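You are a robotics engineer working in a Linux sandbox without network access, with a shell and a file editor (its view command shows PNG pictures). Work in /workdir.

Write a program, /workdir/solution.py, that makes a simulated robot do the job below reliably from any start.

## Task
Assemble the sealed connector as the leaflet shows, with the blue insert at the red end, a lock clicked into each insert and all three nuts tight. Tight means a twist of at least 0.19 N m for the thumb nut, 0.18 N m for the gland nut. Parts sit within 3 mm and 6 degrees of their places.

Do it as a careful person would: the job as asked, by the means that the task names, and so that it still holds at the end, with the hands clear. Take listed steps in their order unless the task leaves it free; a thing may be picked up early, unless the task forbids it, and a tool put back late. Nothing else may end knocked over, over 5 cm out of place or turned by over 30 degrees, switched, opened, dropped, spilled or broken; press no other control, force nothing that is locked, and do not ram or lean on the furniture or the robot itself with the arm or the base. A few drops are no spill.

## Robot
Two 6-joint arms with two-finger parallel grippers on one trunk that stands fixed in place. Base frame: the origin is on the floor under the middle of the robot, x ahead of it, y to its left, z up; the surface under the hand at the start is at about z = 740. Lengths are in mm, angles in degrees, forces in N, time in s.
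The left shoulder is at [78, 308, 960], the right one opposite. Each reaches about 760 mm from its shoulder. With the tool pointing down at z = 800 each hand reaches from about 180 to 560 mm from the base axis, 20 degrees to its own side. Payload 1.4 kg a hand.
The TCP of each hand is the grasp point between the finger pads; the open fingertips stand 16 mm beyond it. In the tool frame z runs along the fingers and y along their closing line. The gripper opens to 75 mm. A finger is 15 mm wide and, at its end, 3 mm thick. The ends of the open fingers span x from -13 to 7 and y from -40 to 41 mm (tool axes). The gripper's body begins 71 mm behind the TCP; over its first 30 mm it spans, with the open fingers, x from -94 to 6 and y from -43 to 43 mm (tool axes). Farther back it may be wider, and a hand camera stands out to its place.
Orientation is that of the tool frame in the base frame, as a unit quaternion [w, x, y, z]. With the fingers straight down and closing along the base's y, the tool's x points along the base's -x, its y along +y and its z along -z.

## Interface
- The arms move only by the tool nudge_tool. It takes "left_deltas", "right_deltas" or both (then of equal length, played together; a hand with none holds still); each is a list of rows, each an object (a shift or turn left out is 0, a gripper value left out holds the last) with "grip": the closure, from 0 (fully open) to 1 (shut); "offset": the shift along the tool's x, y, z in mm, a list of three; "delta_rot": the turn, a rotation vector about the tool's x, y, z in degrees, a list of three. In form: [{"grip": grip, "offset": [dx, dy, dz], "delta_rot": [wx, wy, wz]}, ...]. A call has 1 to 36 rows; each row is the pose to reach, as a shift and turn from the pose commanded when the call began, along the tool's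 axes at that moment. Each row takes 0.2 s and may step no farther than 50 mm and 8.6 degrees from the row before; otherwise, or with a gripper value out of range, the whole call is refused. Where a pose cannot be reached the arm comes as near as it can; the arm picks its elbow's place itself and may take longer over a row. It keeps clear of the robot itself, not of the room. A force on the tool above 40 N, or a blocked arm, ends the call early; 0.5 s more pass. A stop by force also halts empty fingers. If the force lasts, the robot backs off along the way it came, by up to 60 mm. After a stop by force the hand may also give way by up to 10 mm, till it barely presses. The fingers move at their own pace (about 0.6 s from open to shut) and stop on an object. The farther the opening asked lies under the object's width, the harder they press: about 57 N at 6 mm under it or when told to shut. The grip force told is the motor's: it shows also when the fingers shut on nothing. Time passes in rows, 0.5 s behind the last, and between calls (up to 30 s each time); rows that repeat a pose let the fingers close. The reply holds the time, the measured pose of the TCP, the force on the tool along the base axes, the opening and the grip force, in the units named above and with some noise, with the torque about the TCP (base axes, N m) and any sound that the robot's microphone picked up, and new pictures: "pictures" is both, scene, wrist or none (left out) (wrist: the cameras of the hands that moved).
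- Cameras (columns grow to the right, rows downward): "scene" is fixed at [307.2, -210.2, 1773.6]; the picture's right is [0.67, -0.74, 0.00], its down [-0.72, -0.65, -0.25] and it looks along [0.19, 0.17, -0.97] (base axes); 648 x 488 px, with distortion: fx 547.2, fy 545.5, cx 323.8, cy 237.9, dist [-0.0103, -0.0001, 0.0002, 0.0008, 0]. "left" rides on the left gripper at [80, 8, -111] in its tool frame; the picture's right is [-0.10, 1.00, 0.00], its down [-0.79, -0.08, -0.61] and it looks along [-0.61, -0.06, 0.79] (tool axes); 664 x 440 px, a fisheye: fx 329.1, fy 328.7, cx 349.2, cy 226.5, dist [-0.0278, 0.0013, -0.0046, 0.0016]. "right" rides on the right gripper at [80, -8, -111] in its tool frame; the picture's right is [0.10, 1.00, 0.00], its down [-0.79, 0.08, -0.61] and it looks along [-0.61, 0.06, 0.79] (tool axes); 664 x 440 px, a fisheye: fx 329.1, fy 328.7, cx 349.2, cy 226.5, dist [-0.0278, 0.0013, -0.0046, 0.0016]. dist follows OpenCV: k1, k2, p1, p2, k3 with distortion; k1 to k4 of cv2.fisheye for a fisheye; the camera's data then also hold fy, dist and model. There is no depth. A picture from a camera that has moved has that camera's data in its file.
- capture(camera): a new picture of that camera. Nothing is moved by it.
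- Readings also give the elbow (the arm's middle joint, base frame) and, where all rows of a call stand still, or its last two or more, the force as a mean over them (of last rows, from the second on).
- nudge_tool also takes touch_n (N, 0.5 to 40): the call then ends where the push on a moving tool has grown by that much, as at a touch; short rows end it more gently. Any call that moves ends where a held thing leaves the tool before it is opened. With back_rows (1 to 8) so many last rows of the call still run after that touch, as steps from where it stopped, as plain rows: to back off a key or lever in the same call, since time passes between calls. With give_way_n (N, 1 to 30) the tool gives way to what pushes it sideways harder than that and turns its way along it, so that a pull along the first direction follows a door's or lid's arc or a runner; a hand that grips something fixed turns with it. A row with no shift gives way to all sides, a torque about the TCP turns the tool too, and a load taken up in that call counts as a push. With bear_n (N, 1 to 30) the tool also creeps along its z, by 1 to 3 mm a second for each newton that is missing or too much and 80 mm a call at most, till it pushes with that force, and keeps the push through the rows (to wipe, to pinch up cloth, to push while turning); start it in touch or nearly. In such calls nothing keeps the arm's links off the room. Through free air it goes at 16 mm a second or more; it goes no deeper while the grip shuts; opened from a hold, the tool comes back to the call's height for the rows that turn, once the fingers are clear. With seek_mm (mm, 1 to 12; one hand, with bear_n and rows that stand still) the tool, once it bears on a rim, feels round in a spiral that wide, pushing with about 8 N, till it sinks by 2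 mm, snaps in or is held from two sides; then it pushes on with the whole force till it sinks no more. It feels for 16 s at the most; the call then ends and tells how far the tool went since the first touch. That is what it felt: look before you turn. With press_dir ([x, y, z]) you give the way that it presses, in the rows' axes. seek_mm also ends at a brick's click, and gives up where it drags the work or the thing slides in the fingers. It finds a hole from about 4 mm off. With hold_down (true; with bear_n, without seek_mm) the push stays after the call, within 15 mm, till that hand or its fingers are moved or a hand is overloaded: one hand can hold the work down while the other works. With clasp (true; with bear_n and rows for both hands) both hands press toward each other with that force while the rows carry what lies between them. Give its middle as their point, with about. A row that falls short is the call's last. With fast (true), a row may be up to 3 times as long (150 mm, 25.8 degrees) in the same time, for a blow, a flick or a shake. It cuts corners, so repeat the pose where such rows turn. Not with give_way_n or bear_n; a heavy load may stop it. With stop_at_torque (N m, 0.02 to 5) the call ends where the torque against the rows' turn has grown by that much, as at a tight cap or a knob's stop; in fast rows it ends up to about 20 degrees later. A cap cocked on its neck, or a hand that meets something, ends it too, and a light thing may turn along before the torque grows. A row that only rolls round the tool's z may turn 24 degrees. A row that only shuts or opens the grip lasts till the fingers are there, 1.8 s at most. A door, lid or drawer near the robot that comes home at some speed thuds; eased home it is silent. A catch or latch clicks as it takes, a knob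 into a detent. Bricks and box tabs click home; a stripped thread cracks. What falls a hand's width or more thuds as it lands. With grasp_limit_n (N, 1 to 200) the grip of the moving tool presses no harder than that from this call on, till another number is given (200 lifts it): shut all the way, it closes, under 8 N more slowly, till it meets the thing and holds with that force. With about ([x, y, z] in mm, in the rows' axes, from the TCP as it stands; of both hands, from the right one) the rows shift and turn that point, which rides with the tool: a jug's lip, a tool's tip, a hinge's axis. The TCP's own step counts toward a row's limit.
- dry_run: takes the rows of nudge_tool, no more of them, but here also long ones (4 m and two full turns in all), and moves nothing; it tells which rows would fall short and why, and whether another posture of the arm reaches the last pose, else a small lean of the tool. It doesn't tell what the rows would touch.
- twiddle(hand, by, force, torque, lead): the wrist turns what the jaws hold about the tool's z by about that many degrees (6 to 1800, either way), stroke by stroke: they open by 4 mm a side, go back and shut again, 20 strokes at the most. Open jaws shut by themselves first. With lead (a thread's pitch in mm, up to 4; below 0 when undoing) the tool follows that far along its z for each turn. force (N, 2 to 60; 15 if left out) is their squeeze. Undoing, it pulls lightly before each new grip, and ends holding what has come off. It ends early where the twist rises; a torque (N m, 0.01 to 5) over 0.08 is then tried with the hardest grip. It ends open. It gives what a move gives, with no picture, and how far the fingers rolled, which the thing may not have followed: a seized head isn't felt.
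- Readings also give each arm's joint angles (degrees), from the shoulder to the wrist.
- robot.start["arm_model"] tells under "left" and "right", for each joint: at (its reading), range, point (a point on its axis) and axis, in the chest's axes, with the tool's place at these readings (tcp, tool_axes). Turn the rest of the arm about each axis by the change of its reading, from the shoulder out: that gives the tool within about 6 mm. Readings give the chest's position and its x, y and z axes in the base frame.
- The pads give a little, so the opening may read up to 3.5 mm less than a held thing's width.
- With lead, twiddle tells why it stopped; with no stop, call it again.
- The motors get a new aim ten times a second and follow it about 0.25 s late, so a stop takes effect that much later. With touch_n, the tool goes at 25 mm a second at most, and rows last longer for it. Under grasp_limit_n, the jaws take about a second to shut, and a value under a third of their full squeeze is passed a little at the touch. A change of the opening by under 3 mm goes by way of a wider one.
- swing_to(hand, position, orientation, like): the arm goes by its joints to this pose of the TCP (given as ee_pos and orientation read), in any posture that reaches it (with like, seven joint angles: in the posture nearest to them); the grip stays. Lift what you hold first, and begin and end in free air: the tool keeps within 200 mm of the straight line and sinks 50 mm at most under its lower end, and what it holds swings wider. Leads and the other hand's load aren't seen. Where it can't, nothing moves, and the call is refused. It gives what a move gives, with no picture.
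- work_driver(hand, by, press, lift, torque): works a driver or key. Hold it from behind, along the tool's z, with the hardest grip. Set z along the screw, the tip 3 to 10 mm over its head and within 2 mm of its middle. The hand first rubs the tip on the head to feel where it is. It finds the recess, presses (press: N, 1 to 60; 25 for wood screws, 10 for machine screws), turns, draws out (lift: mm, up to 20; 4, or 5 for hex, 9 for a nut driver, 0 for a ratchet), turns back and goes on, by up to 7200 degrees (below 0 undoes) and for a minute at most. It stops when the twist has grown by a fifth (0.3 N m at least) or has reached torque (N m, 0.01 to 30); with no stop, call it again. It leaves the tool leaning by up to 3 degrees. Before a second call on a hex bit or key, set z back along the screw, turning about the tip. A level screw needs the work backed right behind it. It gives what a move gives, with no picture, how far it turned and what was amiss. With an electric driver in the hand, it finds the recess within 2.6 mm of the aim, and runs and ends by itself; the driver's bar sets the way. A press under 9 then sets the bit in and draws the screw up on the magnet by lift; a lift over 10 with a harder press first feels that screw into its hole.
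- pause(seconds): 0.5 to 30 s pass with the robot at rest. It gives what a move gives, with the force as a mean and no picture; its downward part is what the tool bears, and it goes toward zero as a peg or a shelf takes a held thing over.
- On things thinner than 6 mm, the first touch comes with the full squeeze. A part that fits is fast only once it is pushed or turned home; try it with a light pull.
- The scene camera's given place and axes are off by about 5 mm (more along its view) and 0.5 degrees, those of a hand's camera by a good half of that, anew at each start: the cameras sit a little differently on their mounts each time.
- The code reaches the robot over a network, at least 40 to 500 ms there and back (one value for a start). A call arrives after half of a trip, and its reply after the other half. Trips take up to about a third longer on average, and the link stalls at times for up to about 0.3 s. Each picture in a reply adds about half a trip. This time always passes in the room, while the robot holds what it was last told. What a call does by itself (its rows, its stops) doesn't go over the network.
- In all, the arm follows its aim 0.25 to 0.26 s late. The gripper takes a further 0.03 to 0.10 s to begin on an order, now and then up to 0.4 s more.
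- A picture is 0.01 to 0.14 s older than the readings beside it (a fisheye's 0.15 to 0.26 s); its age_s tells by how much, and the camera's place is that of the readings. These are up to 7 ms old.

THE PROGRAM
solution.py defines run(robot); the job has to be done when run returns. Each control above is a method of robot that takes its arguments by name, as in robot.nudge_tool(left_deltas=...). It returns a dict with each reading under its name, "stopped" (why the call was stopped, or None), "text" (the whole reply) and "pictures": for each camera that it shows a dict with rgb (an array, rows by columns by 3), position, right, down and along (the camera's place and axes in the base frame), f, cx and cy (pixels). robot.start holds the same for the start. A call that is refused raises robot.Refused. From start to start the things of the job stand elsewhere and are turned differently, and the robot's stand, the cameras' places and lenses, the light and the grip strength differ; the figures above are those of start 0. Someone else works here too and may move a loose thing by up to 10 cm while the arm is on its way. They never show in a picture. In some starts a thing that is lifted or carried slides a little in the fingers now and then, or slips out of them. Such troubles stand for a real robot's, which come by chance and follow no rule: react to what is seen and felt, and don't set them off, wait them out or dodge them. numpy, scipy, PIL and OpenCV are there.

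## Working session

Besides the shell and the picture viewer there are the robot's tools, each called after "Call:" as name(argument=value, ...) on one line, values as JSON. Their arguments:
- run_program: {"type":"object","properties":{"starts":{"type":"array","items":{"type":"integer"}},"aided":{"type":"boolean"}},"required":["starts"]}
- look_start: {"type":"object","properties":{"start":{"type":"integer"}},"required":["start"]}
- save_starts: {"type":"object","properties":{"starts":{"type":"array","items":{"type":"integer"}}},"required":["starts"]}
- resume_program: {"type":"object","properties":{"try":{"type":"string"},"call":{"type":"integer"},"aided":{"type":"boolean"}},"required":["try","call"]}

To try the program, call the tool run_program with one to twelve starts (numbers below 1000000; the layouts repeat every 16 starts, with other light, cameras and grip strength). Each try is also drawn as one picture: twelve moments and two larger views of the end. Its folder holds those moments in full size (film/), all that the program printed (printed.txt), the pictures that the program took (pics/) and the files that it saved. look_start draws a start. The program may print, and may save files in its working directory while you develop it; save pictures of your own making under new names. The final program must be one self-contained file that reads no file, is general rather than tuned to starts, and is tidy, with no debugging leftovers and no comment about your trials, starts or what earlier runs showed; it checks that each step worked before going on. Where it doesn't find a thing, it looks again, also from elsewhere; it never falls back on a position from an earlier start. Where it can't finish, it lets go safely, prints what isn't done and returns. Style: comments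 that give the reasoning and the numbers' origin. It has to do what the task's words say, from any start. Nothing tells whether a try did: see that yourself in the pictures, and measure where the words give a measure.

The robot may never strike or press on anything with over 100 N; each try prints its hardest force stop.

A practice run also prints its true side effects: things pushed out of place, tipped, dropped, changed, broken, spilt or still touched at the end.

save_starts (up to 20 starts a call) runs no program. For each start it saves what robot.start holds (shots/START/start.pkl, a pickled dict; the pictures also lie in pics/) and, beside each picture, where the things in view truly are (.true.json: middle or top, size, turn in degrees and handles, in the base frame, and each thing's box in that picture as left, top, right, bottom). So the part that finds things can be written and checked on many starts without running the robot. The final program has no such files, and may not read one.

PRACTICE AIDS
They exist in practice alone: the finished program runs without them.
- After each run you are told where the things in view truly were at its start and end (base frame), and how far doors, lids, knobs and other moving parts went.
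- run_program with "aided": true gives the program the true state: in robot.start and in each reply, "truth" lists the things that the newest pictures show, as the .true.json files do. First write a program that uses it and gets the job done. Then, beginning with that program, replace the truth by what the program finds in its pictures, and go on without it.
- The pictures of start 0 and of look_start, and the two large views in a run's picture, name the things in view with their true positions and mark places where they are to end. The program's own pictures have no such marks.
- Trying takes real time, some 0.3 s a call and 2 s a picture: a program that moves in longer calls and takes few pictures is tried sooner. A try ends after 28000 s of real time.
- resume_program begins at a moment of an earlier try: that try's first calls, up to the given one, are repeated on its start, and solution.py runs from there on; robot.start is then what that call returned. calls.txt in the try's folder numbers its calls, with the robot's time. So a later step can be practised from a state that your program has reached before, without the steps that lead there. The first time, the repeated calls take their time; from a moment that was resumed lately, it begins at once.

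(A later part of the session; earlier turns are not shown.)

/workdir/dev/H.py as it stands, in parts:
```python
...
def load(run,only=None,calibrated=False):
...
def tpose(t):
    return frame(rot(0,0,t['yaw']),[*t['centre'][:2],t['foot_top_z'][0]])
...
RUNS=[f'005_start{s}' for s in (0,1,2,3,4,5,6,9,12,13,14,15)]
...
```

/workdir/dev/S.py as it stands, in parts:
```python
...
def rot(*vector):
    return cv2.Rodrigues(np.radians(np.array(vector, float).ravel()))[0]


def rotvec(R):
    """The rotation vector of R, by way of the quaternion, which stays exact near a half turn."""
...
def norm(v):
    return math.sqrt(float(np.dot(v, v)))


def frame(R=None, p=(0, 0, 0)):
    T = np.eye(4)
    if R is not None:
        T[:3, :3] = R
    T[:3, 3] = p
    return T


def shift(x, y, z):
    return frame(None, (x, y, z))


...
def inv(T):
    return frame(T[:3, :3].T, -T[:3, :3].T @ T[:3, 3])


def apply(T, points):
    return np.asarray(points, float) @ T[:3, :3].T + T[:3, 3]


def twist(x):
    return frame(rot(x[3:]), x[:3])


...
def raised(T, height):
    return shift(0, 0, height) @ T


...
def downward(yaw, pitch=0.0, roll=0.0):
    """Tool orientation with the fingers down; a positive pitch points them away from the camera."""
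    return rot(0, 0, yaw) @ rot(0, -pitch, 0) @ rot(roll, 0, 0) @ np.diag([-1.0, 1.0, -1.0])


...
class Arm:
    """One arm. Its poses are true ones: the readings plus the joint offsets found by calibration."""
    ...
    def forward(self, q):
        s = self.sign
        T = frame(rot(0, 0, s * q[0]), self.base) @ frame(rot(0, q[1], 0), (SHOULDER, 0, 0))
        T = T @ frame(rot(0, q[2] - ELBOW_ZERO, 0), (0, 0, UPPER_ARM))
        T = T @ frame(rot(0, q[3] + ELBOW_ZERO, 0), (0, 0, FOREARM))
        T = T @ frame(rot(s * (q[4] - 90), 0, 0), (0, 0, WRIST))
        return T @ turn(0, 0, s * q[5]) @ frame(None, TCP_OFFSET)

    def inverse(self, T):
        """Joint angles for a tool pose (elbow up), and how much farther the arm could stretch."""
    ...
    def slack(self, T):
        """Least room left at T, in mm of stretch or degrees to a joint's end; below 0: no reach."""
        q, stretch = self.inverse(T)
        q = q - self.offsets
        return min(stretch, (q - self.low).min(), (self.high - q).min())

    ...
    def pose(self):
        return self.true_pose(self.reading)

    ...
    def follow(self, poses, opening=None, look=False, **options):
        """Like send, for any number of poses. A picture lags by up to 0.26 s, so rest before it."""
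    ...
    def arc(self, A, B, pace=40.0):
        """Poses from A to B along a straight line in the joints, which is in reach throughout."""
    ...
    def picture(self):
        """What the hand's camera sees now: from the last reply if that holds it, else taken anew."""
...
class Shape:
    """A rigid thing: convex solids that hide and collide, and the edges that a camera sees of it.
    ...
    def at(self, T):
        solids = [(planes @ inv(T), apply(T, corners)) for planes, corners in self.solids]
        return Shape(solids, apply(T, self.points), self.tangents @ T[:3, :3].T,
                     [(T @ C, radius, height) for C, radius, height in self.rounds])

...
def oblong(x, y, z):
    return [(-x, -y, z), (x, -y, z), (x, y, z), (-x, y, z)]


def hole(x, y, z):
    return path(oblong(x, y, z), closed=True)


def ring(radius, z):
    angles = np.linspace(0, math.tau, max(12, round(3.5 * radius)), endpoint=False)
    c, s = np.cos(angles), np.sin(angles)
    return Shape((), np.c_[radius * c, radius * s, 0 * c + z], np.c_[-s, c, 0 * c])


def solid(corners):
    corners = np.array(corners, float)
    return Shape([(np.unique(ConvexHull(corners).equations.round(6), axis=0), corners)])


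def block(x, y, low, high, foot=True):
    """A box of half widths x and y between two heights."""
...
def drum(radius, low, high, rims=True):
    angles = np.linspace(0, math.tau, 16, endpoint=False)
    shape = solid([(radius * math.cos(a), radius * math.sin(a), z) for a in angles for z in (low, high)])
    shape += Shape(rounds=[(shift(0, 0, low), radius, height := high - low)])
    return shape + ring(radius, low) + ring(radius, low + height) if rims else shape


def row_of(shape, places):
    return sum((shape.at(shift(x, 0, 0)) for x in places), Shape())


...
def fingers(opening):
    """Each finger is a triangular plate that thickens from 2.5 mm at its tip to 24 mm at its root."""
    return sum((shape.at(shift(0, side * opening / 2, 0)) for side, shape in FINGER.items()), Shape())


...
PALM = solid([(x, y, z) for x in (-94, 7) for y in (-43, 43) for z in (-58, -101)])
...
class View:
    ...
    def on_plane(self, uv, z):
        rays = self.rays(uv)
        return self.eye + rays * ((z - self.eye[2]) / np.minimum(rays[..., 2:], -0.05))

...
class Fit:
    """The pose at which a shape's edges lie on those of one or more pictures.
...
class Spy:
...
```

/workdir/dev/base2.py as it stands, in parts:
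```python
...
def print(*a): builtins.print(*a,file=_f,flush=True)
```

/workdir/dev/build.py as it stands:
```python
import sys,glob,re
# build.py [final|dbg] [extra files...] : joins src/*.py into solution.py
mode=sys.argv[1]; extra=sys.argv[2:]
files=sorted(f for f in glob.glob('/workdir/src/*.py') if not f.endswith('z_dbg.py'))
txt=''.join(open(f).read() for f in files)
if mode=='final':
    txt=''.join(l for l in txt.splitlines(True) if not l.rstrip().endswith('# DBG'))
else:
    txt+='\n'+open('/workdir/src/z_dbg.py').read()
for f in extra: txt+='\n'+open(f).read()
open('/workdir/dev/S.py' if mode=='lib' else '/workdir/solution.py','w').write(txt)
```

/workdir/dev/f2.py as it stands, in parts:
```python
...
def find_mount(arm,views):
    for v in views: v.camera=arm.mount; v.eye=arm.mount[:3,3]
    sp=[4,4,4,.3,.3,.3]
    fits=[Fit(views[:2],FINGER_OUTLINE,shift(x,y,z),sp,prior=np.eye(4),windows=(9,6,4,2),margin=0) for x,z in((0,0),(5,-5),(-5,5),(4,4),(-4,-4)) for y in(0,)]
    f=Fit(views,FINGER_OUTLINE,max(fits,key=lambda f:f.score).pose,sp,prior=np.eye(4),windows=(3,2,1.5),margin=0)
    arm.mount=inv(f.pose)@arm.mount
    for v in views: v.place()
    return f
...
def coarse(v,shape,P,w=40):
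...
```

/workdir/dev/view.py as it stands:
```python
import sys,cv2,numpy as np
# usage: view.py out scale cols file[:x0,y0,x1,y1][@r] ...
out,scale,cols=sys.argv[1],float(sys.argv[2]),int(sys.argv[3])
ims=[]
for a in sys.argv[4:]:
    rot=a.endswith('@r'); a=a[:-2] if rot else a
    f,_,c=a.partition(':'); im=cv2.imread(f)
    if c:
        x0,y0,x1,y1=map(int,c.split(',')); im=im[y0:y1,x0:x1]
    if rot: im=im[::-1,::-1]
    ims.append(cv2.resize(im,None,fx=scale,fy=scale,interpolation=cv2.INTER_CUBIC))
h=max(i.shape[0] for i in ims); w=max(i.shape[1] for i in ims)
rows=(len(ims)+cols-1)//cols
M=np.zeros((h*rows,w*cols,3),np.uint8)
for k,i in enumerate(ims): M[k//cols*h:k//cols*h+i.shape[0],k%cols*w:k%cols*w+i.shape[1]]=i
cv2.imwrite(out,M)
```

```bash
cd /workdir/dev && cat > f8.py <<'E'
from H import *
O=[o for o in pickle.load(open('/tmp/obs.pkl','rb')) if o['seen']>330]
robot,arms,_=load(RUNS[0],only=[])
groups=sorted(set((o['run'],o['side']) for o in O))
for o in O:
    C=np.linalg.inv(o['info']+1e-4*np.eye(6))*2+np.diag(np.array([.5,.5,.5,.15,.15,.15])**2);o['L']=np.linalg.cholesky(np.linalg.inv(C)).T
    o['T']=o['P']@inv(o['M'])@inv(o['mount'])
for g in [('005_start2','left'),('005_start13','right'),('005_start9','left'),('005_start15','right'),('003_start8','right'),('003_start10','right')]:
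    print(g)
    for o in O:
        if (o['run'],o['side'])==g:
            a=arms[g[1]];T=o['T'];R=o['reading'];q,st=a.inverse(T)
            print('  ',o['q'].round().astype(int),'dq',(q-o['q']).round(1),'sum',(q-o['q'])[1:4].sum().round(1),'stretch',round(st),'base',(T[:3,3]-R[:3,3]).round(1),o['seen'])
E
python3 f8.py
```

```text
('005_start2', 'left')
   [23 33 75 75 88 23] dq [-1.4  5.3 -8.2  7.8 -0.5 -3.1] sum 4.9 stretch 55 base [4.  9.1 4.2] 349
   [20 53 42 75 93 20] dq [ -1.2   9.4 -14.7  12.1  -1.3  -3.1] sum 6.8 stretch 4 base [ -7.3  11.9 -11.5] 713
   [33 52 54 54 89 75] dq [ -1.2   7.8 -14.6  12.7  -0.1  -3.4] sum 5.9 stretch 13 base [ 1.4 13.1 -6.5] 609
   [27 48 68 37 68 -4] dq [-1.2  5.7 -9.9 10.3 -1.  -3.2] sum 6.1 stretch 37 base [ 1.9 10.6 -8. ] 686
   [ 42  52  54  53  92 -76] dq [-1.3  4.9 -8.3  8.8 -0.9 -3.6] sum 5.4 stretch 21 base [ 2.3 12.7 -9.2] 681
('005_start13', 'right')
   [23 33 76 75 88 23] dq [ 0.4  4.7 -7.6  7.5  2.  -1.3] sum 4.5 stretch 57 base [ 1.1 -4.   4.9] 362
   [33 53 49 68 90 76] dq [ -1.3   7.4 -12.8  10.8   0.4  -4.1] sum 5.5 stretch 10 base [  0.7 -15.6  -7.4] 678
   [ 48  48  62  52 110   7] dq [-1.7  4.1 -6.3  6.7 -0.1 -4.6] sum 4.5 stretch 35 base [  7.6 -17.4  -5.5] 690
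   [27 48 62 53 69 -7] dq [ -1.    6.1 -10.2   9.7   0.3  -3.6] sum 5.6 stretch 28 base [  3.6 -11.9  -6.8] 674
   [ 42  53  50  67  90 -76] dq [-1.5  5.2 -8.2  8.3 -0.3 -4.1] sum 5.4 stretch 15 base [  3.3 -14.8  -8.7] 676
('005_start9', 'left')
   [21 53 42 76 94 20] dq [ -0.5   8.8 -14.5  10.7   0.   -2.1] sum 5.0 stretch 3 base [-2.7  7.8 -8.2] 722
   [30 55 50 56 88 75] dq [-1.   5.6 -9.3  8.   0.4 -2.7] sum 4.3 stretch 14 base [  1.4  12.1 -11.1] 618
   [25 49 64 39 68 -4] dq [-0.6  4.7 -7.7  7.7  0.2 -2.3] sum 4.6 stretch 35 base [ 1.7  8.5 -9.5] 698
   [ 39  54  51  55  92 -75] dq [-0.7  5.3 -8.5  7.8  0.1 -2.6] sum 4.6 stretch 16 base [  2.    8.8 -11.1] 682
('005_start15', 'right')
   [23 33 76 75 89 24] dq [ 1.1 -2.7  3.4 -3.9  0.3  2.2] sum -3.2 stretch 82 base [-0.5  8.   0.5] 502
   [20 54 40 77 93 20] dq [ 0.8 -5.   6.9 -6.1  0.1  1.4] sum -4.2 stretch 21 base [ 2.   8.8 10. ] 660
   [24 61 40 78 90 74] dq [ 0.3 -6.  11.1 -8.3 -0.1  1. ] sum -3.3 stretch 28 base [-1.8  2.6  1.1] 634
   [ 40  53  51  69 109  10] dq [ 0.8 -3.6  6.1 -5.4 -0.7  1.5] sum -2.8 stretch 37 base [-4.8  8.4 -0.2] 685
   [19 52 52 69 71 -9] dq [ 0.3 -4.5  7.5 -6.4 -0.4  0.9] sum -3.3 stretch 41 base [-1.7  3.6  2.2] 704
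   [ 36  62  38  80  89 -74] dq [ 0.8 -5.7 10.5 -7.6 -0.7  1.5] sum -2.9 stretch 24 base [-6.8  6.7  0.9] 680
('003_start8', 'right')
   [ 27  41  70  49  81 -30] dq [ 0.2  2.9 -4.5  4.1  1.5 -0.8] sum 2.5 stretch 51 base [ 1.9 -2.9 -4.4] 708
   [ 38  57  45  64 108  46] dq [-0.5  4.1 -7.1  4.9  1.3 -1.7] sum 1.9 stretch 11 base [ 5.1 -7.7 -3.4] 700
   [ 31  51  55  56  86 -36] dq [ 0.1  4.3 -7.5  6.   1.5 -0.7] sum 2.9 stretch 23 base [ 2.4 -3.6 -3.6] 684
   [33 61 34 71 96 28] dq [ -0.3   6.5 -11.7   7.5   1.6  -1.2] sum 2.3 stretch 1 base [ 2.6 -7.5 -5.6] 710
   [ 40  48  58  59 105 -36] dq [-0.1  4.  -6.1  5.   1.4 -1.2] sum 2.9 stretch 28 base [ 3.7 -3.9 -3.9] 734
   [ 37  44  63  55  99 -25] dq [-0.2  3.9 -6.2  5.2  1.1 -1.7] sum 3.0 stretch 36 base [ 4.  -4.8 -3.8] 711
   [31 60 37 68 93 29] dq [ -0.    7.1 -13.4   8.5   1.6  -1.2] sum 2.2 stretch 2 base [ 2.9 -4.6 -3.6] 710
   [25 49 66 44 82 36] dq [-0.2  3.1 -5.   4.4  1.6 -1.1] sum 2.5 stretch 43 base [ 3.3 -6.1 -6.6] 698
   [ 33  61  34  72  93 -14] dq [ -0.1  10.4 -19.9  11.8   1.3  -0.9] sum 2.3 stretch -1 base [ 3.3 -4.3 -3.1] 736
('003_start10', 'right')
   [ 35  31  94  38  96 -24] dq [ 0.3 -2.   2.6 -2.6 -0.6  1. ] sum -2.0 stretch 128 base [-3.4  3.4  2.9] 710
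   [ 30  54  51  77  84 -66] dq [ 0.2 -2.6  4.5 -3.9 -0.9  1. ] sum -2.0 stretch 33 base [-2.1  4.1 -0.2] 720
   [ 28  58  45  81  79 -67] dq [ 0.2 -3.5  6.1 -4.9 -0.7  1. ] sum -2.3 stretch 26 base [-1.5  3.2  0.4] 696
   [ 48  43  68  69 117  11] dq [ 0.4 -1.1  1.5 -2.  -0.5  1.3] sum -1.5 stretch 59 base [-2.2  5.8 -1.1] 662
   [33 31 92 39 98 22] dq [ 0.3 -1.6  2.  -2.3 -0.   1.2] sum -1.9 stretch 122 base [-0.7  3.2  3. ] 633
   [18 62 39 83 74 37] dq [-0.3 -3.8  6.4 -5.4 -0.4  0.8] sum -2.7 stretch 19 base [ 3.2 -0.1  1.7] 681
   [ 31  35  74  63  89 -34] dq [ 0.2 -2.9  4.4 -4.2 -0.6  0.9] sum -2.7 stretch 81 base [-2.5  2.5  0.6] 719
   [ 19  50  52  78  73 -23] dq [ 0.3 -3.3  5.2 -4.5  0.2  1.4] sum -2.6 stretch 36 base [-0.5  2.4  1.3] 710
   [ 28  47  66  67  78 -91] dq [ 0.1 -2.6  4.4 -4.  -0.6  1.1] sum -2.2 stretch 62 base [-2.2  1.5  1.1] 719
```

```bash
cd /workdir/runs/002_start0/pics; python3 /workdir/dev/view.py /tmp/m.png 0.95 3 $(for n in 003_right 004_right 005_right 006_right 009_right 010_right 011_right 013_right 017_left 018_left 019_left 021_left; do echo $n.png:0,0,664,300; done)
```

```text
(no output)
```

View /tmp/m.png

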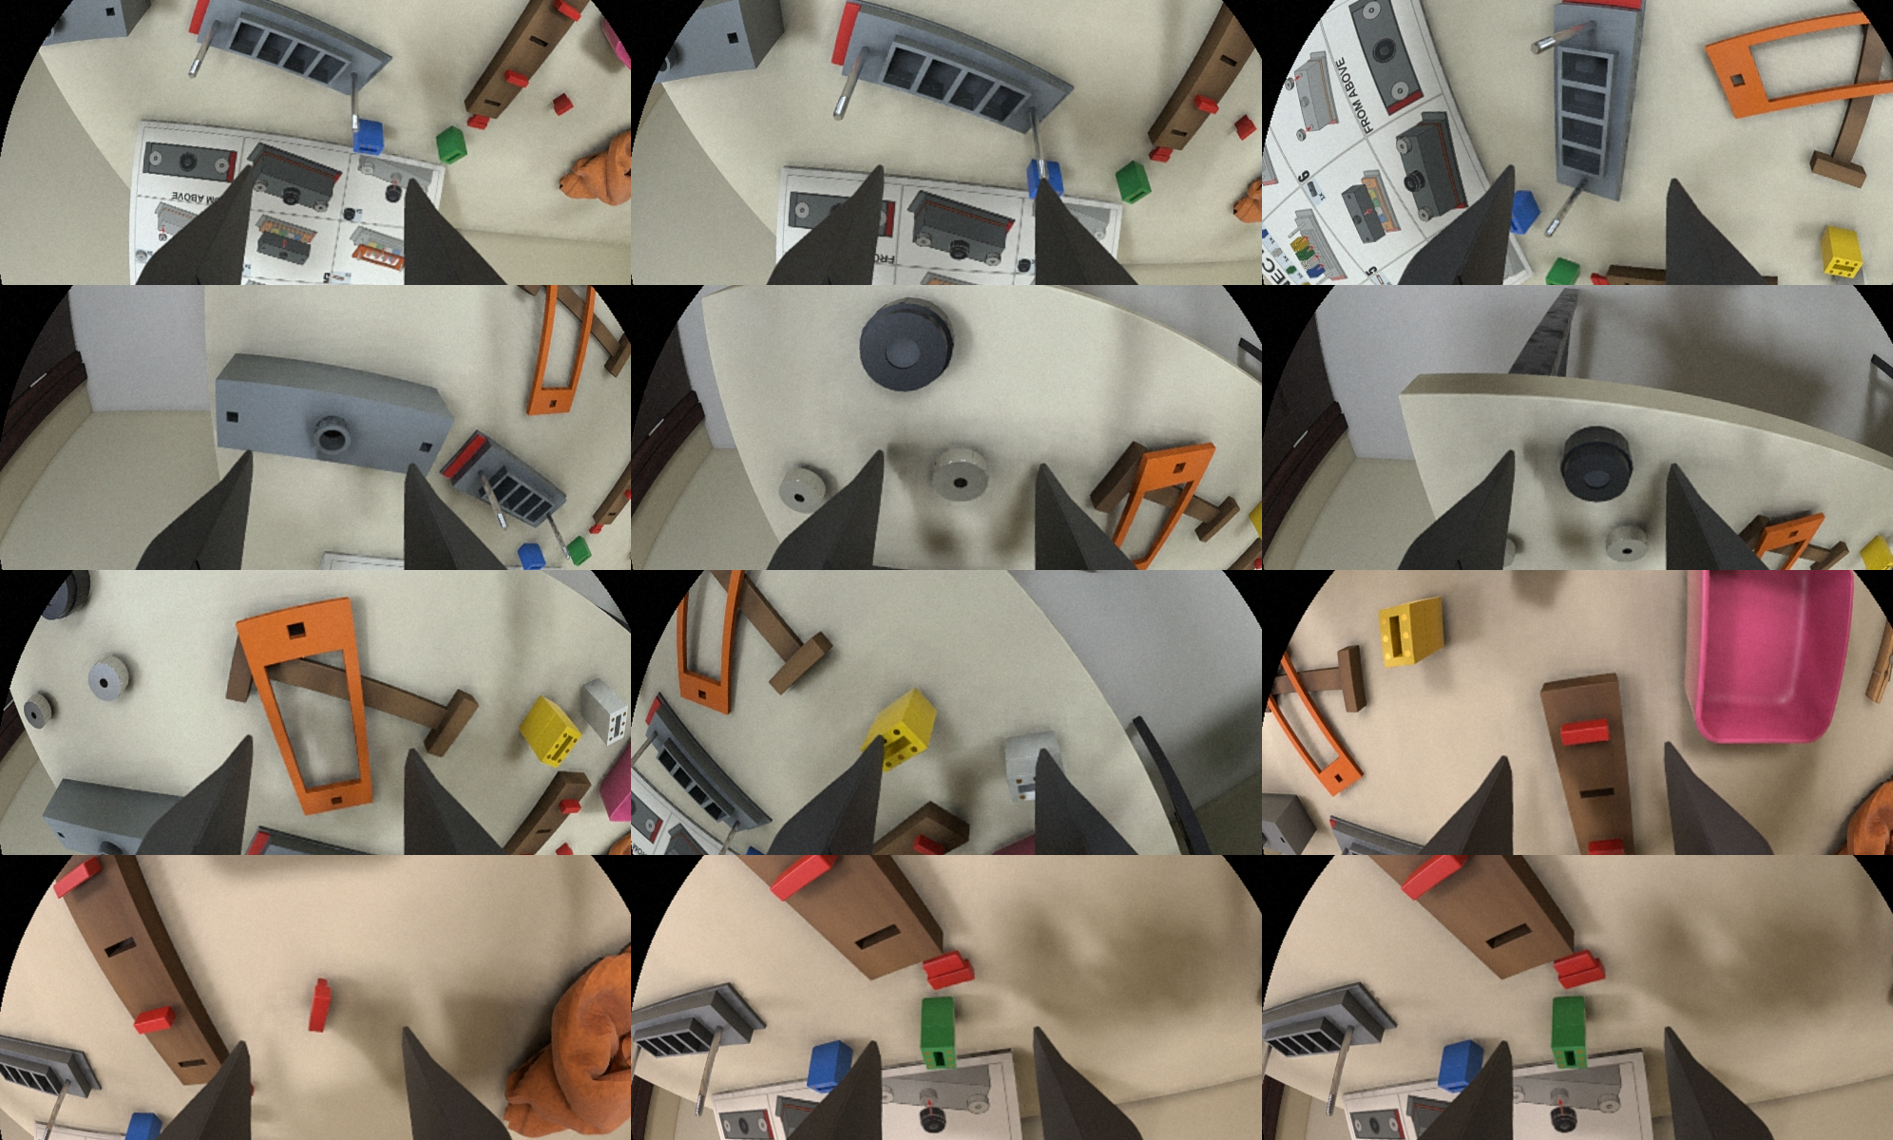

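```bash
cd /workdir && cat > dev/e5.py <<'E'
def run(robot):
    robot=Spy(robot)
    arms={s:Arm(robot,s) for s in('left','right')}
    def travel(a,T,**k):
        a.aim=a.reading
        up=lambda P:raised(P,max(0,880-P[2,3]))
        A,B=up(a.pose),up(T)
        while a.slack(A)<2: A=shift(*(a.base-A[:3,3])*[.02,.02,0])@A
        while a.slack(B)<2: B=shift(*(a.base-B[:3,3])*[.02,.02,0])@B
        a.follow(a.arc(a.pose,A)+a.arc(A,B)+a.arc(B,T),**k)
    park=lambda a:frame(downward(0),(270,-a.sign*430,985))
    for a in arms.values(): a.follow(a.arc(a.pose,park(a)))
    things={}
    for t in robot.truth: things[t['name'],tuple(t['centre'])]=t
    things=[t for t in things.values() if t['name'] not in('peg tub','clothes peg','gasket rest','lock rack')]
    shell=np.array([t for t in things if t['name']=='connector shell'][0]['centre'])
    rng=np.random.default_rng(1)
    hand=np.vstack([(fingers(75)+PALM).corners,[(92,0,-100),(92,0,-122)]])
    for a in arms.values():
        n=0
        for rep in range(2):
          for t in sorted(things,key=lambda t:t['centre'][1]*(1-2*rep)):
            c=np.array(t['centre']); az=math.degrees(math.atan2(*(c-a.base)[1::-1]))
            if c[1]*a.sign>130 or n>=20: continue
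            for k in range(300):
                R=rot(0,0,az)@rot(rng.uniform(-10,10),-rng.uniform(-15,25+k/10),0)@downward(rng.uniform(-100,100))
                T=frame(R,c-R@(np.array([-.45,0,.89])*rng.uniform(175,215+k/4))-R@[80,0,-111])
                P=apply(T,hand)
                if a.slack(T)>6 and P[:,2].min()>800 and (P[np.hypot(*(P-shell)[:,:2].T)<140,2]>845).all() and (P[:,0]<640+(P[:,2]-800)*.3).all() and T[0,3]>200:
                    travel(a,T,look=True); a.picture(); n+=1; break
        travel(a,frame(downward(0),(330,-a.sign*200,960))); travel(a,park(a))
E
python3 dev/build.py dbg dev/e5.py
```

```text
(no output)
```

Call:
run_program(starts=[2,13,9,4], aided=true)

```text
start 2: the program ran to its end; ended at 172 s after 57 calls; force stops 0; side effects: none; picture: runs/006_start2/film.png
truly, at the start (base frame, mm): connector shell middle [533.0, -62.0, 780.0], turned 0.0 degrees; blue contact insert middle [501.0, 39.0, 758.0], turned -90.0 degrees; white contact insert middle [326.0, 2.0, 758.0], turned 19.0 degrees; green contact insert middle [550.0, 41.0, 758.0], turned -20.0 degrees; yellow contact insert middle [447.0, 49.0, 758.0], turned 9.0 degrees; gasket middle [366.0, -119.0, 754.0], turned 102.0 degrees; connector hood middle [542.0, -286.0, 768.0], turned 168.0 degrees; insert lock middle [391.0, 107.0, 757.0], turned 0.0 degrees; insert lock middle [352.0, 58.0, 750.0], turned -90.0 degrees; insert lock middle [483.0, 107.0, 757.0], turned 0.0 degrees; insert lock middle [605.0, 76.0, 750.0], turned -177.0 degrees; thumb nut middle [293.0, -170.0, 747.0], turned -168.0 degrees; thumb nut middle [292.0, -343.0, 747.0], turned -35.0 degrees; gland nut middle [323.0, -269.0, 749.0], turned 28.0 degrees;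 gasket rest middle [353.0, -115.0, 746.0], turned -90.0 degrees; peg tub middle [350.0, 205.0, 760.0], turned -90.0 degrees
truly, at the end (base frame, mm): connector shell middle [533.0, -62.0, 780.0], turned 0.0 degrees; blue contact insert middle [501.0, 39.0, 758.0], turned -90.0 degrees; white contact insert middle [326.0, 2.0, 758.0], turned 19.0 degrees; green contact insert middle [550.0, 41.0, 758.0], turned -20.0 degrees; yellow contact insert middle [447.0, 49.0, 758.0], turned 9.0 degrees; gasket middle [366.0, -119.0, 754.0], turned 102.0 degrees; connector hood middle [542.0, -286.0, 768.0], turned 168.0 degrees; insert lock middle [391.0, 107.0, 757.0], turned 0.0 degrees; insert lock middle [352.0, 58.0, 750.0], turned -90.0 degrees; insert lock middle [483.0, 107.0, 757.0], turned 0.0 degrees; insert lock middle [605.0, 76.0, 750.0], turned -177.0 degrees; thumb nut middle [281.0, -266.0, 747.0], turned -166.0 degrees; thumb nut middle [292.0, -343.0, 747.0], turned -35.0 degrees; gland nut middle [323.0, -269.0, 749.0], turned 28.0 degrees; clothes peg middle [350.0, 330.0, 745.0], turned -10.0 degrees; peg tub middle [350.0, 205.0, 760.0], turned -90.0 degrees

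start 13: the program ran to its end; ended at 137 s after 46 calls; force stops 0; side effects: none; picture: runs/006_start13/film.png
truly, at the start (base frame, mm): connector shell middle [489.0, 25.0, 780.0], turned -93.0 degrees; blue contact insert middle [614.0, 89.0, 758.0], turned 22.0 degrees; white contact insert middle [325.0, 163.0, 758.0], turned 128.0 degrees; green contact insert middle [560.0, 31.0, 758.0], turned 40.0 degrees; yellow contact insert middle [433.0, 205.0, 758.0], turned -82.0 degrees; gasket middle [339.0, 18.0, 753.0], turned 49.0 degrees; connector hood middle [615.0, -122.0, 768.0], turned 84.0 degrees; insert lock middle [307.0, 217.0, 750.0], turned -123.0 degrees; insert lock middle [325.0, 258.0, 750.0], turned -155.0 degrees; insert lock middle [383.0, 199.0, 750.0], turned -4.0 degrees; insert lock middle [486.0, 313.0, 750.0], turned 73.0 degrees; thumb nut middle [410.0, -75.0, 747.0], turned -124.0 degrees; thumb nut middle [454.0, -178.0, 747.0], turned 65.0 degrees; gland nut middle [333.0, -131.0, 749.0], turned 166.0 degrees; gasket rest middle [353.0, 35.0, 746.0], turned -90.0 degrees; lock rack middle [460.0, 257.0, 748.0], turned -90.0 degrees
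truly, at the end (base frame, mm): connector shell middle [489.0, 25.0, 780.0], turned -93.0 degrees; blue contact insert middle [614.0, 89.0, 758.0], turned 22.0 degrees; white contact insert middle [325.0, 163.0, 758.0], turned 128.0 degrees; green contact insert middle [560.0, 31.0, 758.0], turned 40.0 degrees; yellow contact insert middle [433.0, 205.0, 758.0], turned -82.0 degrees; gasket middle [339.0, 18.0, 753.0], turned 49.0 degrees; connector hood middle [615.0, -122.0, 768.0], turned 84.0 degrees; insert lock middle [307.0, 217.0, 750.0], turned -123.0 degrees; insert lock middle [325.0, 258.0, 750.0], turned -155.0 degrees; insert lock middle [383.0, 199.0, 750.0], turned -4.0 degrees; insert lock middle [486.0, 313.0, 750.0], turned 73.0 degrees; thumb nut middle [410.0, -75.0, 747.0], turned -124.0 degrees; thumb nut middle [454.0, -178.0, 747.0], turned 65.0 degrees; gland nut middle [333.0, -131.0, 749.0], turned 166.0 degrees; peg tub middle [350.0, 355.0, 760.0], turned -90.0 degrees; clothes peg middle [350.0, 480.0, 745.0], turned -10.0 degrees

start 9: the program ran to its end; ended at 170 s after 52 calls; force stops 0; side effects: none; picture: runs/006_start9/film.png
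truly, at the start (base frame, mm): connector shell middle [555.0, -44.0, 780.0], turned 0.0 degrees; blue contact insert middle [451.0, 75.0, 758.0], turned 13.0 degrees; white contact insert middle [515.0, 105.0, 758.0], turned -18.0 degrees; green contact insert middle [635.0, 60.0, 758.0], turned 163.0 degrees; yellow contact insert middle [448.0, 18.0, 758.0], turned -118.0 degrees; gasket middle [283.0, -63.0, 742.0], turned -82.0 degrees; connector hood middle [551.0, -193.0, 768.0], turned -16.0 degrees; insert lock middle [386.0, 209.0, 757.0], turned -3.0 degrees; insert lock middle [585.0, 101.0, 750.0], turned -147.0 degrees; insert lock middle [505.0, 305.0, 750.0], turned 159.0 degrees; insert lock middle [572.0, 29.0, 750.0], turned -152.0 degrees; thumb nut middle [394.0, -174.0, 747.0], turned 86.0 degrees; thumb nut middle [298.0, -178.0, 747.0], turned 44.0 degrees; gland nut middle [367.0, -240.0, 749.0], turned -97.0 degrees; gasket rest middle [353.0, -15.0, 746.0], turned -90.0 degrees; lock rack middle [455.0, 206.0, 748.0], turned -93.0 degrees
truly, at the end (base frame, mm): connector shell middle [555.0, -44.0, 780.0], turned 0.0 degrees; blue contact insert middle [524.0, 50.0, 758.0], turned 20.0 degrees; white contact insert middle [515.0, 105.0, 758.0], turned -18.0 degrees; green contact insert middle [635.0, 60.0, 758.0], turned 163.0 degrees; yellow contact insert middle [448.0, 18.0, 758.0], turned -118.0 degrees; gasket middle [283.0, -63.0, 742.0], turned -82.0 degrees; connector hood middle [551.0, -193.0, 768.0], turned -16.0 degrees; insert lock middle [386.0, 209.0, 757.0], turned -3.0 degrees; insert lock middle [585.0, 101.0, 750.0], turned -147.0 degrees; insert lock middle [505.0, 305.0, 750.0], turned 159.0 degrees; insert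 lock middle [572.0, 29.0, 750.0], turned -152.0 degrees; thumb nut middle [394.0, -174.0, 747.0], turned 86.0 degrees; thumb nut middle [298.0, -178.0, 747.0], turned 44.0 degrees; gland nut middle [367.0, -240.0, 749.0], turned -97.0 degrees; clothes peg middle [350.0, 430.0, 745.0], turned -10.0 degrees; peg tub middle [350.0, 305.0, 760.0], turned -90.0 degrees

start 4: the program ran to its end; ended at 153 s after 51 calls; force stops 0; side effects: none; picture: runs/006_start4/film.png
truly, at the start (base frame, mm): connector shell middle [512.0, -73.0, 780.0], turned 60.0 degrees; blue contact insert middle [535.0, 55.0, 758.0], turned 161.0 degrees; white contact insert middle [495.0, 148.0, 758.0], turned -9.0 degrees; green contact insert middle [603.0, 206.0, 758.0], turned 96.0 degrees; yellow contact insert middle [502.0, 102.0, 758.0], turned 99.0 degrees; gasket middle [369.0, -118.0, 755.0], turned -91.0 degrees; connector hood middle [575.0, -236.0, 768.0], turned -8.0 degrees; insert lock middle [325.0, 255.0, 744.0], turned 95.0 degrees; insert lock middle [531.0, 287.0, 750.0], turned -156.0 degrees; insert lock middle [523.0, 243.0, 744.0], turned -17.0 degrees; insert lock middle [598.0, 155.0, 750.0], turned 93.0 degrees; thumb nut middle [373.0, -130.0, 747.0], turned 152.0 degrees; thumb nut middle [385.0, -205.0, 747.0], turned 180.0 degrees; gland nut middle [290.0, -127.0, 749.0], turned -17.0 degrees; gasket rest middle [353.0, -15.0, 746.0], turned -90.0 degrees; clothes peg middle [350.0, 430.0, 745.0], turned -10.0 degrees
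truly, at the end (base frame, mm): connector shell middle [512.0, -73.0, 780.0], turned 60.0 degrees; blue contact insert middle [535.0, 55.0, 758.0], turned 161.0 degrees; white contact insert middle [495.0, 148.0, 758.0], turned -9.0 degrees; green contact insert middle [603.0, 206.0, 758.0], turned 96.0 degrees; yellow contact insert middle [556.0, 106.0, 758.0], turned 99.0 degrees; gasket middle [369.0, -118.0, 755.0], turned -91.0 degrees; connector hood middle [575.0, -236.0, 768.0], turned -8.0 degrees; insert lock middle [325.0, 255.0, 744.0], turned 95.0 degrees; insert lock middle [531.0, 287.0, 750.0], turned -156.0 degrees; insert lock middle [523.0, 243.0, 744.0], turned -17.0 degrees; insert lock middle [598.0, 155.0, 750.0], turned 93.0 degrees; thumb nut middle [373.0, -130.0, 747.0], turned 152.0 degrees; thumb nut middle [385.0, -205.0, 747.0], turned 180.0 degrees; gland nut middle [290.0, -127.0, 749.0], turned -17.0 degrees; clothes peg middle [350.0, 430.0, 745.0], turned -10.0 degrees; peg tub middle [350.0, 305.0, 760.0], turned -90.0 degrees
```

```bash
cd /workdir && ls runs/006_start2 && grep -c view runs/006_start*/out.txt && cat > dev/parts0.py <<'E'
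from f2 import *
def insert(g): return block(g['x'],g['y'],g['c'],g['h'])+hole(g['sx'],g['sy'],g['h'])
GI=dict(x=9.5,y=15,h=36,c=0.5,sx=3,sy=10)
def lock(g): return block(g['x'],g['y'],g['k'],g['h'])+block(g['bx'],g['by'],g['c'],g['k']+.5)
GL=dict(x=4,y=12,k=11,h=20,bx=2.5,by=10,c=0.3)
def gasket(g):
    s=sum((solid(oblong(a,b,0)+oblong(a,b,g['h'])).at(shift(x,y,0)) for x,y,a,b in [(k*(g['x']+g['wx'])/2,0,(g['x']-g['wx'])/2,g['y']) for k in(-1,1)]+[(0,k*(g['y']+g['wy'])/2,g['x'],(g['y']-g['wy'])/2) for k in(-1,1)]),Shape())
    for z in(0,g['h']): s+=hole(g['x'],g['y'],z)+hole(g['wx'],g['wy'],z)
    return s+row_of(hole(g['r'],g['r'],g['h']),(-g['s'],g['s']))
GG=dict(x=75,y=26,h=5,wx=49.5,wy=19,r=4,s=64)
def hood(g): return block(g['x'],g['y'],0,g['h'])+row_of(hole(g['r'],g['r'],g['h']),(-g['s'],g['s']))+drum(g['n'],g['h'],g['top'])+ring(g['b'],g['top'])
GH=dict(x=75,y=26,h=45,r=4,s=64,n=10,top=57,b=6.5)
def thumb(g): return drum(g['r'],0,g['h'])+ring(g['b'],g['h'])
GT=dict(r=13,h=14,b=3)
def gland(g): return drum(g['r'],0,g['h'])+ring(g['b'],g['top'])
GN=dict(r=17,h=18,b=6.5,top=18.5)
KIND={'connector shell':(shell,G),'insert lock':(lock,GL),'gasket':(gasket,GG),'connector hood':(hood,GH),'thumb nut':(thumb,GT),'gland nut':(gland,GN)}
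for c in('blue','white','green','yellow'): KIND[c+' contact insert']=(insert,GI)
R6=[f'006_start{s}' for s in(2,13,9,4)]
E
cat > dev/g1.py <<'E'
from parts0 import *
SH={k:m(g) for k,(m,g) in KIND.items()}
out=[];ims=[]
for run in R6:
    robot,arms,views=load(run)
    for side,a in arms.items():
        V=[v for v in views if v.arm is a]; fm=find_mount(a,V[:8])
        for v in V:
            T=[t for t in v.truth if t['name'] in SH and not t['tilt']]
            c=v.on_plane(np.array([349.,150]),750); T=[t for t in T if norm(np.array(t['centre'])-c)<260]
            if not T: continue
            world=sum((SH[t['name']].at(shift(*-c)@tpose(t)) for t in T),Shape()); P=shift(*c)
            f=max((Fit([v],world,Q,[20,20,20,5,5,5],windows=(12,8,5,3.5,2.5,2,1.5)) for Q in coarse(v,world,P,50)[:3]),key=lambda f:f.score)
            W=f.pose@inv(P)   # where the world seems to be
            out.append(dict(run=run,side=side,i=views.index(v),reading=v.reading,q=a.inverse(v.reading)[0],M=inv(v.camera)@f.pose,info=f.information,piv=f.pivot,P=P,mount=a.mount,seen=f.seen,score=f.score,doubt=f.doubt,n=len(T)))
        print(run,side,round(fm.score,2),[(round(o['score'],2),o['seen']) for o in out if o['run']==run and o['side']==side])
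pickle.dump(out,open('/tmp/obs6.pkl','wb'))
E
cd dev; time python3 g1.py
```

```text
calls.txt
film
film.png
out.txt
pics
printed.txt
solution.py
start.pkl
views.pkl
runs/006_start13/out.txt:33
runs/006_start2/out.txt:40
runs/006_start4/out.txt:36
runs/006_start9/out.txt:39
006_start2 left 0.96 [(0.31, 1673), (0.84, 1669), (0.42, 692), (0.77, 1531), (0.8, 1049), (0.8, 1460), (0.77, 1215), (0.81, 694), (0.75, 500), (0.71, 1050), (0.84, 1287), (0.77, 1284), (0.76, 739), (0.77, 774), (0.77, 1446), (0.73, 1591), (0.38, 1508), (0.75, 903), (0.85, 1612), (0.27, 1170)]
006_start2 right 0.96 [(0.82, 441), (0.67, 428), (0.72, 668), (0.74, 660), (0.74, 1124), (0.82, 1594), (0.76, 1088), (0.82, 1809), (0.78, 1694), (0.82, 1731), (0.75, 1398), (0.82, 1037), (0.77, 1258), (0.83, 1146), (0.78, 1454), (0.77, 1358), (0.82, 1763), (0.77, 1908), (0.78, 1861), (0.75, 1568)]
006_start13 left 0.98 [(0.76, 933), (0.74, 755), (0.76, 1796), (0.81, 1682), (0.82, 1371), (0.73, 762), (0.73, 684), (0.84, 1433), (0.72, 643), (0.68, 595), (0.76, 671), (0.72, 298), (0.75, 606), (0.75, 752), (0.62, 1202), (0.78, 1568), (0.75, 1080), (0.87, 1006), (0.82, 1593), (0.82, 1471)]
006_start13 right 0.97 [(0.65, 331), (0.63, 322), (0.72, 509), (0.71, 842), (0.29, 994), (0.75, 1370), (0.62, 1143), (0.72, 1627), (0.26, 1091), (0.72, 1285), (0.24, 1236), (0.67, 324), (0.5, 501)]
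006_start9 left 0.94 [(0.6, 735), (0.82, 1662), (0.71, 1746), (0.77, 1486), (0.76, 1104), (0.79, 1500), (0.68, 719), (0.74, 1089), (0.76, 797), (0.67, 640), (0.79, 295), (0.74, 528), (0.77, 615), (0.61, 625), (0.75, 1658), (0.72, 811), (0.81, 1360), (0.77, 1563), (0.78, 1841), (0.73, 602)]
006_start9 right 0.95 [(0.34, 604), (0.65, 1022), (0.73, 574), (0.78, 1239), (0.81, 532), (0.76, 1525), (0.73, 1596), (0.77, 1082), (0.73, 937), (0.75, 1041), (0.7, 1012), (0.62, 1506), (0.49, 1644), (0.82, 1605), (0.73, 671), (0.61, 1323), (0.75, 892), (0.65, 1270), (0.69, 712)]
006_start4 left 0.98 [(0.71, 937), (0.77, 591), (0.75, 961), (0.82, 1375), (0.81, 1127), (0.59, 523), (0.73, 786), (0.8, 674), (0.7, 871), (0.73, 790), (0.16, 26), (0.69, 263), (0.73, 264), (0.81, 27), (0.68, 338), (0.74, 868), (0.71, 1079), (0.76, 1005), (0.77, 1379), (0.78, 1151)]
006_start4 right 0.96 [(0.68, 462), (0.62, 634), (0.71, 949), (0.72, 686), (0.68, 909), (0.79, 1326), (0.77, 1218), (0.57, 1111), (0.78, 1066), (0.83, 1260), (0.76, 1693), (0.73, 890), (0.6, 316), (0.67, 924), (0.62, 1104), (0.74, 401)]
real	1m29.125s
user	1m27.265s
sys	0m0.539s
```

```bash
cd /workdir/dev && cat > g2.py <<'E'
from H import *
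O=[o for o in pickle.load(open('/tmp/obs6.pkl','rb')) if o['seen']>600 and o['score']>.7 and o['doubt'][3:].max()<.12]
robot,arms,_=load(RUNS[0],only=[])
groups=sorted(set((o['run'],o['side']) for o in O))
for o in O:
    C=np.linalg.inv(o['info']+1e-4*np.eye(6))*2+np.diag(np.array([.4,.4,.4,.15,.15,.15])**2);o['L']=np.linalg.cholesky(np.linalg.inv(C)).T
    o['T']=o['P']@inv(o['M'])@inv(o['mount'])
if __name__=='__main__':
  for g in [('006_start2','left'),('006_start9','right')]:
    print(g)
    for o in sorted(O,key=lambda o:o['q'][2]):
        if (o['run'],o['side'])==g:
            a=arms[g[1]];T=o['T'];R=o['reading'];q,st=a.inverse(T);Y=rot(0,0,a.sign*o['q'][0]).T
            print('  ',o['q'].round().astype(int),R[:3,3].round().astype(int),'dq',(q-o['q']).round(1),'plane',(Y@(T[:3,3]-R[:3,3])).round(1),(Y@rotvec(T[:3,:3]@R[:3,:3].T)).round(1))
E
python3 g2.py
```

```text
('006_start2', 'left')
   [40 60 41 61 96 -5] [482 -28 865] dq [ -1.6   7.3 -13.3  11.   -0.9  -3.1] plane [-9.4 14.5 -6.4] [-0.1  5.3 -1.6]
   [ 39  53  52  54  93 -13] [483 -18 870] dq [-1.6  5.3 -9.2  8.9 -1.  -2.9] plane [-7.8 14.4 -6.6] [-0.1  5.2 -1.5]
   [ 29  54  59  66  81 -14] [442  70 831] dq [ -1.3   6.1 -11.1   9.9  -0.7  -2.9] plane [-2.2 10.2  1.7] [-0.8  4.5 -1.6]
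   [ 30  50  68  57  98 -11] [463 108 825] dq [-1.6  4.9 -8.4  8.3 -0.9 -2.9] plane [-3.5 12.4 -0.3] [-0.9  5.1 -1.3]
   [ 28  44  75  47  80 -55] [488  84 839] dq [-1.5  4.3 -7.2  8.2 -1.  -2.8] plane [-4.4 10.5 -4.5] [-0.6  4.8 -1.4]
   [ 49  47  77  69  97 -78] [365  49 825] dq [-2.3  2.7 -4.4  6.  -0.1 -3.5] plane [-6.4 15.5  1.6] [-1.1  4.7 -1.1]
   [24 41 86 56 84 35] [389 110 826] dq [-1.4  4.4 -7.3  7.9 -0.5 -3.1] plane [-0.9 10.1  3.2] [-0.8  4.6 -1.6]
   [ 33  40  87  40  86 -25] [433  70 820] dq [-1.5  3.8 -6.2  7.7 -0.8 -3.1] plane [-4.7 11.  -2.5] [-0.3  5.  -1.7]
   [ 32  36  90  31  95 -96] [523  84 868] dq [-1.6  3.2 -4.8  6.5 -1.1 -2.9] plane [ -4.   10.5 -11.1] [-0.   5.2 -1.6]
   [ 25  36  94  36  85 -54] [464 134 824] dq [-1.5  3.8 -6.   7.4 -1.1 -2.8] plane [-3.2  9.5 -4.4] [-0.6  5.  -1.4]
   [ 39  30 104  38  82  67] [317   8 825] dq [-2.5  3.3 -4.9  7.1 -0.5 -3.9] plane [-6.9 16.6 -2.2] [-0.3  5.  -1.3]
   [ 25  31 105  10  81 -58] [504 107 834] dq [-1.3  3.5 -5.2  7.2 -1.5 -2.6] plane [ -2.1   7.7 -11.6] [ 0.   5.  -1.7]
('006_start9', 'right')
   [ 24  62  35  74  80 -83] [555 -92 873] dq [-0.1 -6.5 12.  -8.1 -1.5  2.1] plane [-4.2  4.1  2.4] [ 1.9 -2.2 -1.8]
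   [29 57 44 67 97 79] [517 -22 874] dq [-0.2 -4.9  8.7 -6.4 -1.   1.9] plane [-0.2  1.2  4.7] [ 1.3 -2.9 -1.8]
   [43 57 52 50 98 89] [463 112 847] dq [ 0.1 -3.3  5.9 -4.7 -0.8  2. ] plane [-0.1  3.2  5.1] [ 1.4 -2.4 -1.5]
   [42 43 87 16 95 83] [451  95 836] dq [ 0.3 -2.3  3.6 -3.7 -0.6  1.8] plane [-1.3  5.1  7.9] [ 1.5 -2.5 -0.8]
   [ 51  35 100  16 100 -89] [428  37 840] dq [ 0.5 -2.   3.  -3.3 -1.2  2.5] plane [-2.2  7.4  3.5] [ 2.3 -2.7 -1.1]
   [ 35  30 104  21  86  66] [402   3 836] dq [ 0.1 -2.3  2.9 -3.2 -0.5  2.1] plane [0.6 3.3 7.9] [ 1.4 -2.4 -1.5]
   [ 33  22 118  47  91 -44] [ 300 -187  824] dq [ 0.4 -2.1  2.3 -3.  -1.3  2.7] plane [ 1.3  7.5 -0.8] [ 1.1 -2.9 -2.3]
   [ 12  19 120  33  84  79] [ 377 -170  828] dq [-0.7 -2.4  2.6 -2.9 -1.1  1.5] plane [ 1.5 -0.6  5.4] [ 1.3 -2.6 -1.9]
```

```bash
cd /workdir/dev && cat > g3.py <<'E'
from g2 import *
O3=[o for o in pickle.load(open('/tmp/obs.pkl','rb')) if o['seen']>450 and o['run'][:3]=='003']
for o in O3:
    C=np.linalg.inv(o['info']+1e-4*np.eye(6))*2+np.diag(np.array([.4,.4,.4,.15,.15,.15])**2);o['L']=np.linalg.cholesky(np.linalg.inv(C)).T
O+=O3
groups=sorted(set((o['run'],o['side']) for o in O))
Q0=np.array([30,45,70,55,90,0.])
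def about(T,c): return shift(*c)@T@shift(*-np.array(c))
def J1(a,q): return frame(rot(0,0,a.sign*q[0]),a.base)
def lin(a,q,b):
    T=a.forward(q);D=a.forward(q+1e-3*b);return frame(rot(rotvec(D[:3,:3]@T[:3,:3].T)*1e3)@T[:3,:3],T[:3,3]+(D[:3,3]-T[:3,3])*1e3)
models={
 'offsets':(lambda a,q,x:a.forward(q+x),[8]*6),
 'linear':(lambda a,q,x:lin(a,q,x),[8]*6),
 'base':(lambda a,q,x:about(twist(x),(450,0,830))@a.forward(q),[20]*3+[5]*3),
 'post1':(lambda a,q,x:J1(a,q)@about(twist(x),(450,0,-130))@inv(J1(a,q))@a.forward(q),[20]*3+[5]*3),
 'off+bshift':(lambda a,q,x:shift(*x[6:])@a.forward(q+x[:6]),[8]*6+[40]*3),
 'lin+bshift':(lambda a,q,x:shift(*x[6:])@lin(a,q,x[:6]),[8]*6+[40]*3),
 'off+tshift':(lambda a,q,x:a.forward(q+x[:6])@shift(*x[6:]),[8]*6+[40]*3),
 'gains':(lambda a,q,x:a.forward(q+x[:6]+x[6:]*(q-Q0)/30),[8]*6+[3]*6),
 'off+base':(lambda a,q,x:about(twist(x[6:]),(450,0,830))@a.forward(q+x[:6]),[8]*6+[30]*3+[5]*3),
 'off+post1':(lambda a,q,x:J1(a,q)@about(twist(x[6:]),(450,0,-130))@inv(J1(a,q))@a.forward(q+x[:6]),[8]*6+[30]*3+[5]*3),
}
def fit(name,g):
    f,p=models[name];p=np.r_[p,[.7]*3,[.2]*3];a=arms[g[1]];obs=[o for o in O if (o['run'],o['side'])==g]
    def res(x,raw=False):
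        r=[]
        for o in obs:
            Q=f(a,o['q'],x[:-6])@twist(x[-6:])@o['mount']@o['M'];P=o['P'];piv=o['piv']
            d=np.r_[apply(P,piv)-apply(Q,piv),rotvec(P[:3,:3]@Q[:3,:3].T)];r.append(d if raw else o['L']@d)
        return np.array(r) if raw else np.r_[np.concatenate(r),x/p]
    s=least_squares(res,np.zeros(len(p)),loss='soft_l1',f_scale=2);return s.x,res(s.x,True),s.cost/len(obs)
if __name__=='__main__':
  for name in sys.argv[1:] or models:
    F=[fit(name,g) for g in groups];R=np.vstack([f[1] for f in F])
    print(name,np.sqrt((R**2).mean(0)).round(2),[round(f[2],1) for f in F])
    if sys.argv[1:]:
        for g,f in zip(groups,F): print('  ',g[0],g[1][0],len(f[1]),f[0].round(1))
E
time python3 g3.py
```

```text
offsets [1.78 1.65 1.54 0.26 0.39 0.19] [np.float64(6.5), np.float64(8.9), np.float64(4.0), np.float64(5.9), np.float64(3.6), np.float64(10.4), np.float64(3.1), np.float64(9.3), np.float64(9.5), np.float64(15.6), np.float64(22.4), np.float64(10.3), np.float64(12.1), np.float64(7.1), np.float64(35.7), np.float64(24.7)]
linear [1.78 1.65 1.54 0.26 0.39 0.19] [np.float64(6.5), np.float64(9.0), np.float64(4.0), np.float64(5.9), np.float64(3.6), np.float64(10.4), np.float64(3.1), np.float64(9.3), np.float64(9.5), np.float64(16.0), np.float64(22.0), np.float64(10.2), np.float64(12.1), np.float64(7.1), np.float64(35.7), np.float64(24.7)]
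base [2.04 1.9  2.42 0.39 0.4  0.2 ] [np.float64(9.4), np.float64(10.1), np.float64(4.2), np.float64(12.1), np.float64(3.1), np.float64(14.9), np.float64(3.4), np.float64(9.2), np.float64(13.6), np.float64(24.8), np.float64(33.2), np.float64(18.7), np.float64(11.3), np.float64(10.9), np.float64(50.1), np.float64(27.6)]
post1 [1.73 1.76 2.27 0.24 0.31 0.21] [np.float64(10.4), np.float64(7.9), np.float64(4.4), np.float64(9.0), np.float64(3.1), np.float64(13.2), np.float64(3.8), np.float64(8.2), np.float64(10.2), np.float64(23.7), np.float64(30.2), np.float64(12.4), np.float64(13.1), np.float64(11.5), np.float64(44.0), np.float64(22.6)]
off+bshift [1.34 1.16 1.41 0.22 0.31 0.17] [np.float64(6.1), np.float64(3.8), np.float64(3.8), np.float64(2.9), np.float64(2.8), np.float64(8.3), np.float64(2.4), np.float64(4.9), np.float64(8.2), np.float64(10.0), np.float64(7.3), np.float64(7.1), np.float64(11.7), np.float64(5.7), np.float64(31.5), np.float64(5.1)]
lin+bshift [1.35 1.17 1.4  0.22 0.31 0.17] [np.float64(6.1), np.float64(3.8), np.float64(3.8), np.float64(3.0), np.float64(2.8), np.float64(8.4), np.float64(2.4), np.float64(4.9), np.float64(8.2), np.float64(10.6), np.float64(7.7), np.float64(7.2), np.float64(11.7), np.float64(5.8), np.float64(31.8), np.float64(5.2)]
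off+tshift [1.73 1.63 1.54 0.25 0.39 0.19] [np.float64(6.0), np.float64(8.0), np.float64(3.0), np.float64(5.5), np.float64(3.1), np.float64(9.4), np.float64(2.6), np.float64(7.9), np.float64(9.0), np.float64(13.1), np.float64(21.8), np.float64(10.1), np.float64(10.9), np.float64(4.7), np.float64(34.1), np.float64(22.5)]
gains [1.26 1.27 1.33 0.26 0.36 0.21] [np.float64(5.3), np.float64(3.7), np.float64(2.6), np.float64(3.1), np.float64(2.6), np.float64(7.6), np.float64(2.3), np.float64(6.0), np.float64(8.3), np.float64(6.9), np.float64(14.5), np.float64(6.8), np.float64(9.7), np.float64(3.7), np.float64(31.8), np.float64(8.6)]
off+base [1.26 1.07 1.21 0.2  0.28 0.16] [np.float64(4.6), np.float64(3.5), np.float64(3.1), np.float64(2.8), np.float64(2.6), np.float64(7.2), np.float64(2.2), np.float64(4.4), np.float64(5.6), np.float64(9.1), np.float64(6.1), np.float64(4.9), np.float64(5.5), np.float64(3.8), np.float64(30.8), np.float64(3.5)]
off+post1 [1.38 1.51 1.41 0.22 0.31 0.18] [np.float64(5.4), np.float64(5.5), np.float64(3.4), np.float64(3.2), np.float64(2.9), np.float64(9.5), np.float64(2.3), np.float64(5.5), np.float64(9.2), np.float64(7.8), np.float64(14.6), np.float64(7.9), np.float64(11.3), np.float64(5.1), np.float64(32.6), np.float64(7.0)]
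real	0m41.407s
user	0m40.717s
sys	0m0.054s
```

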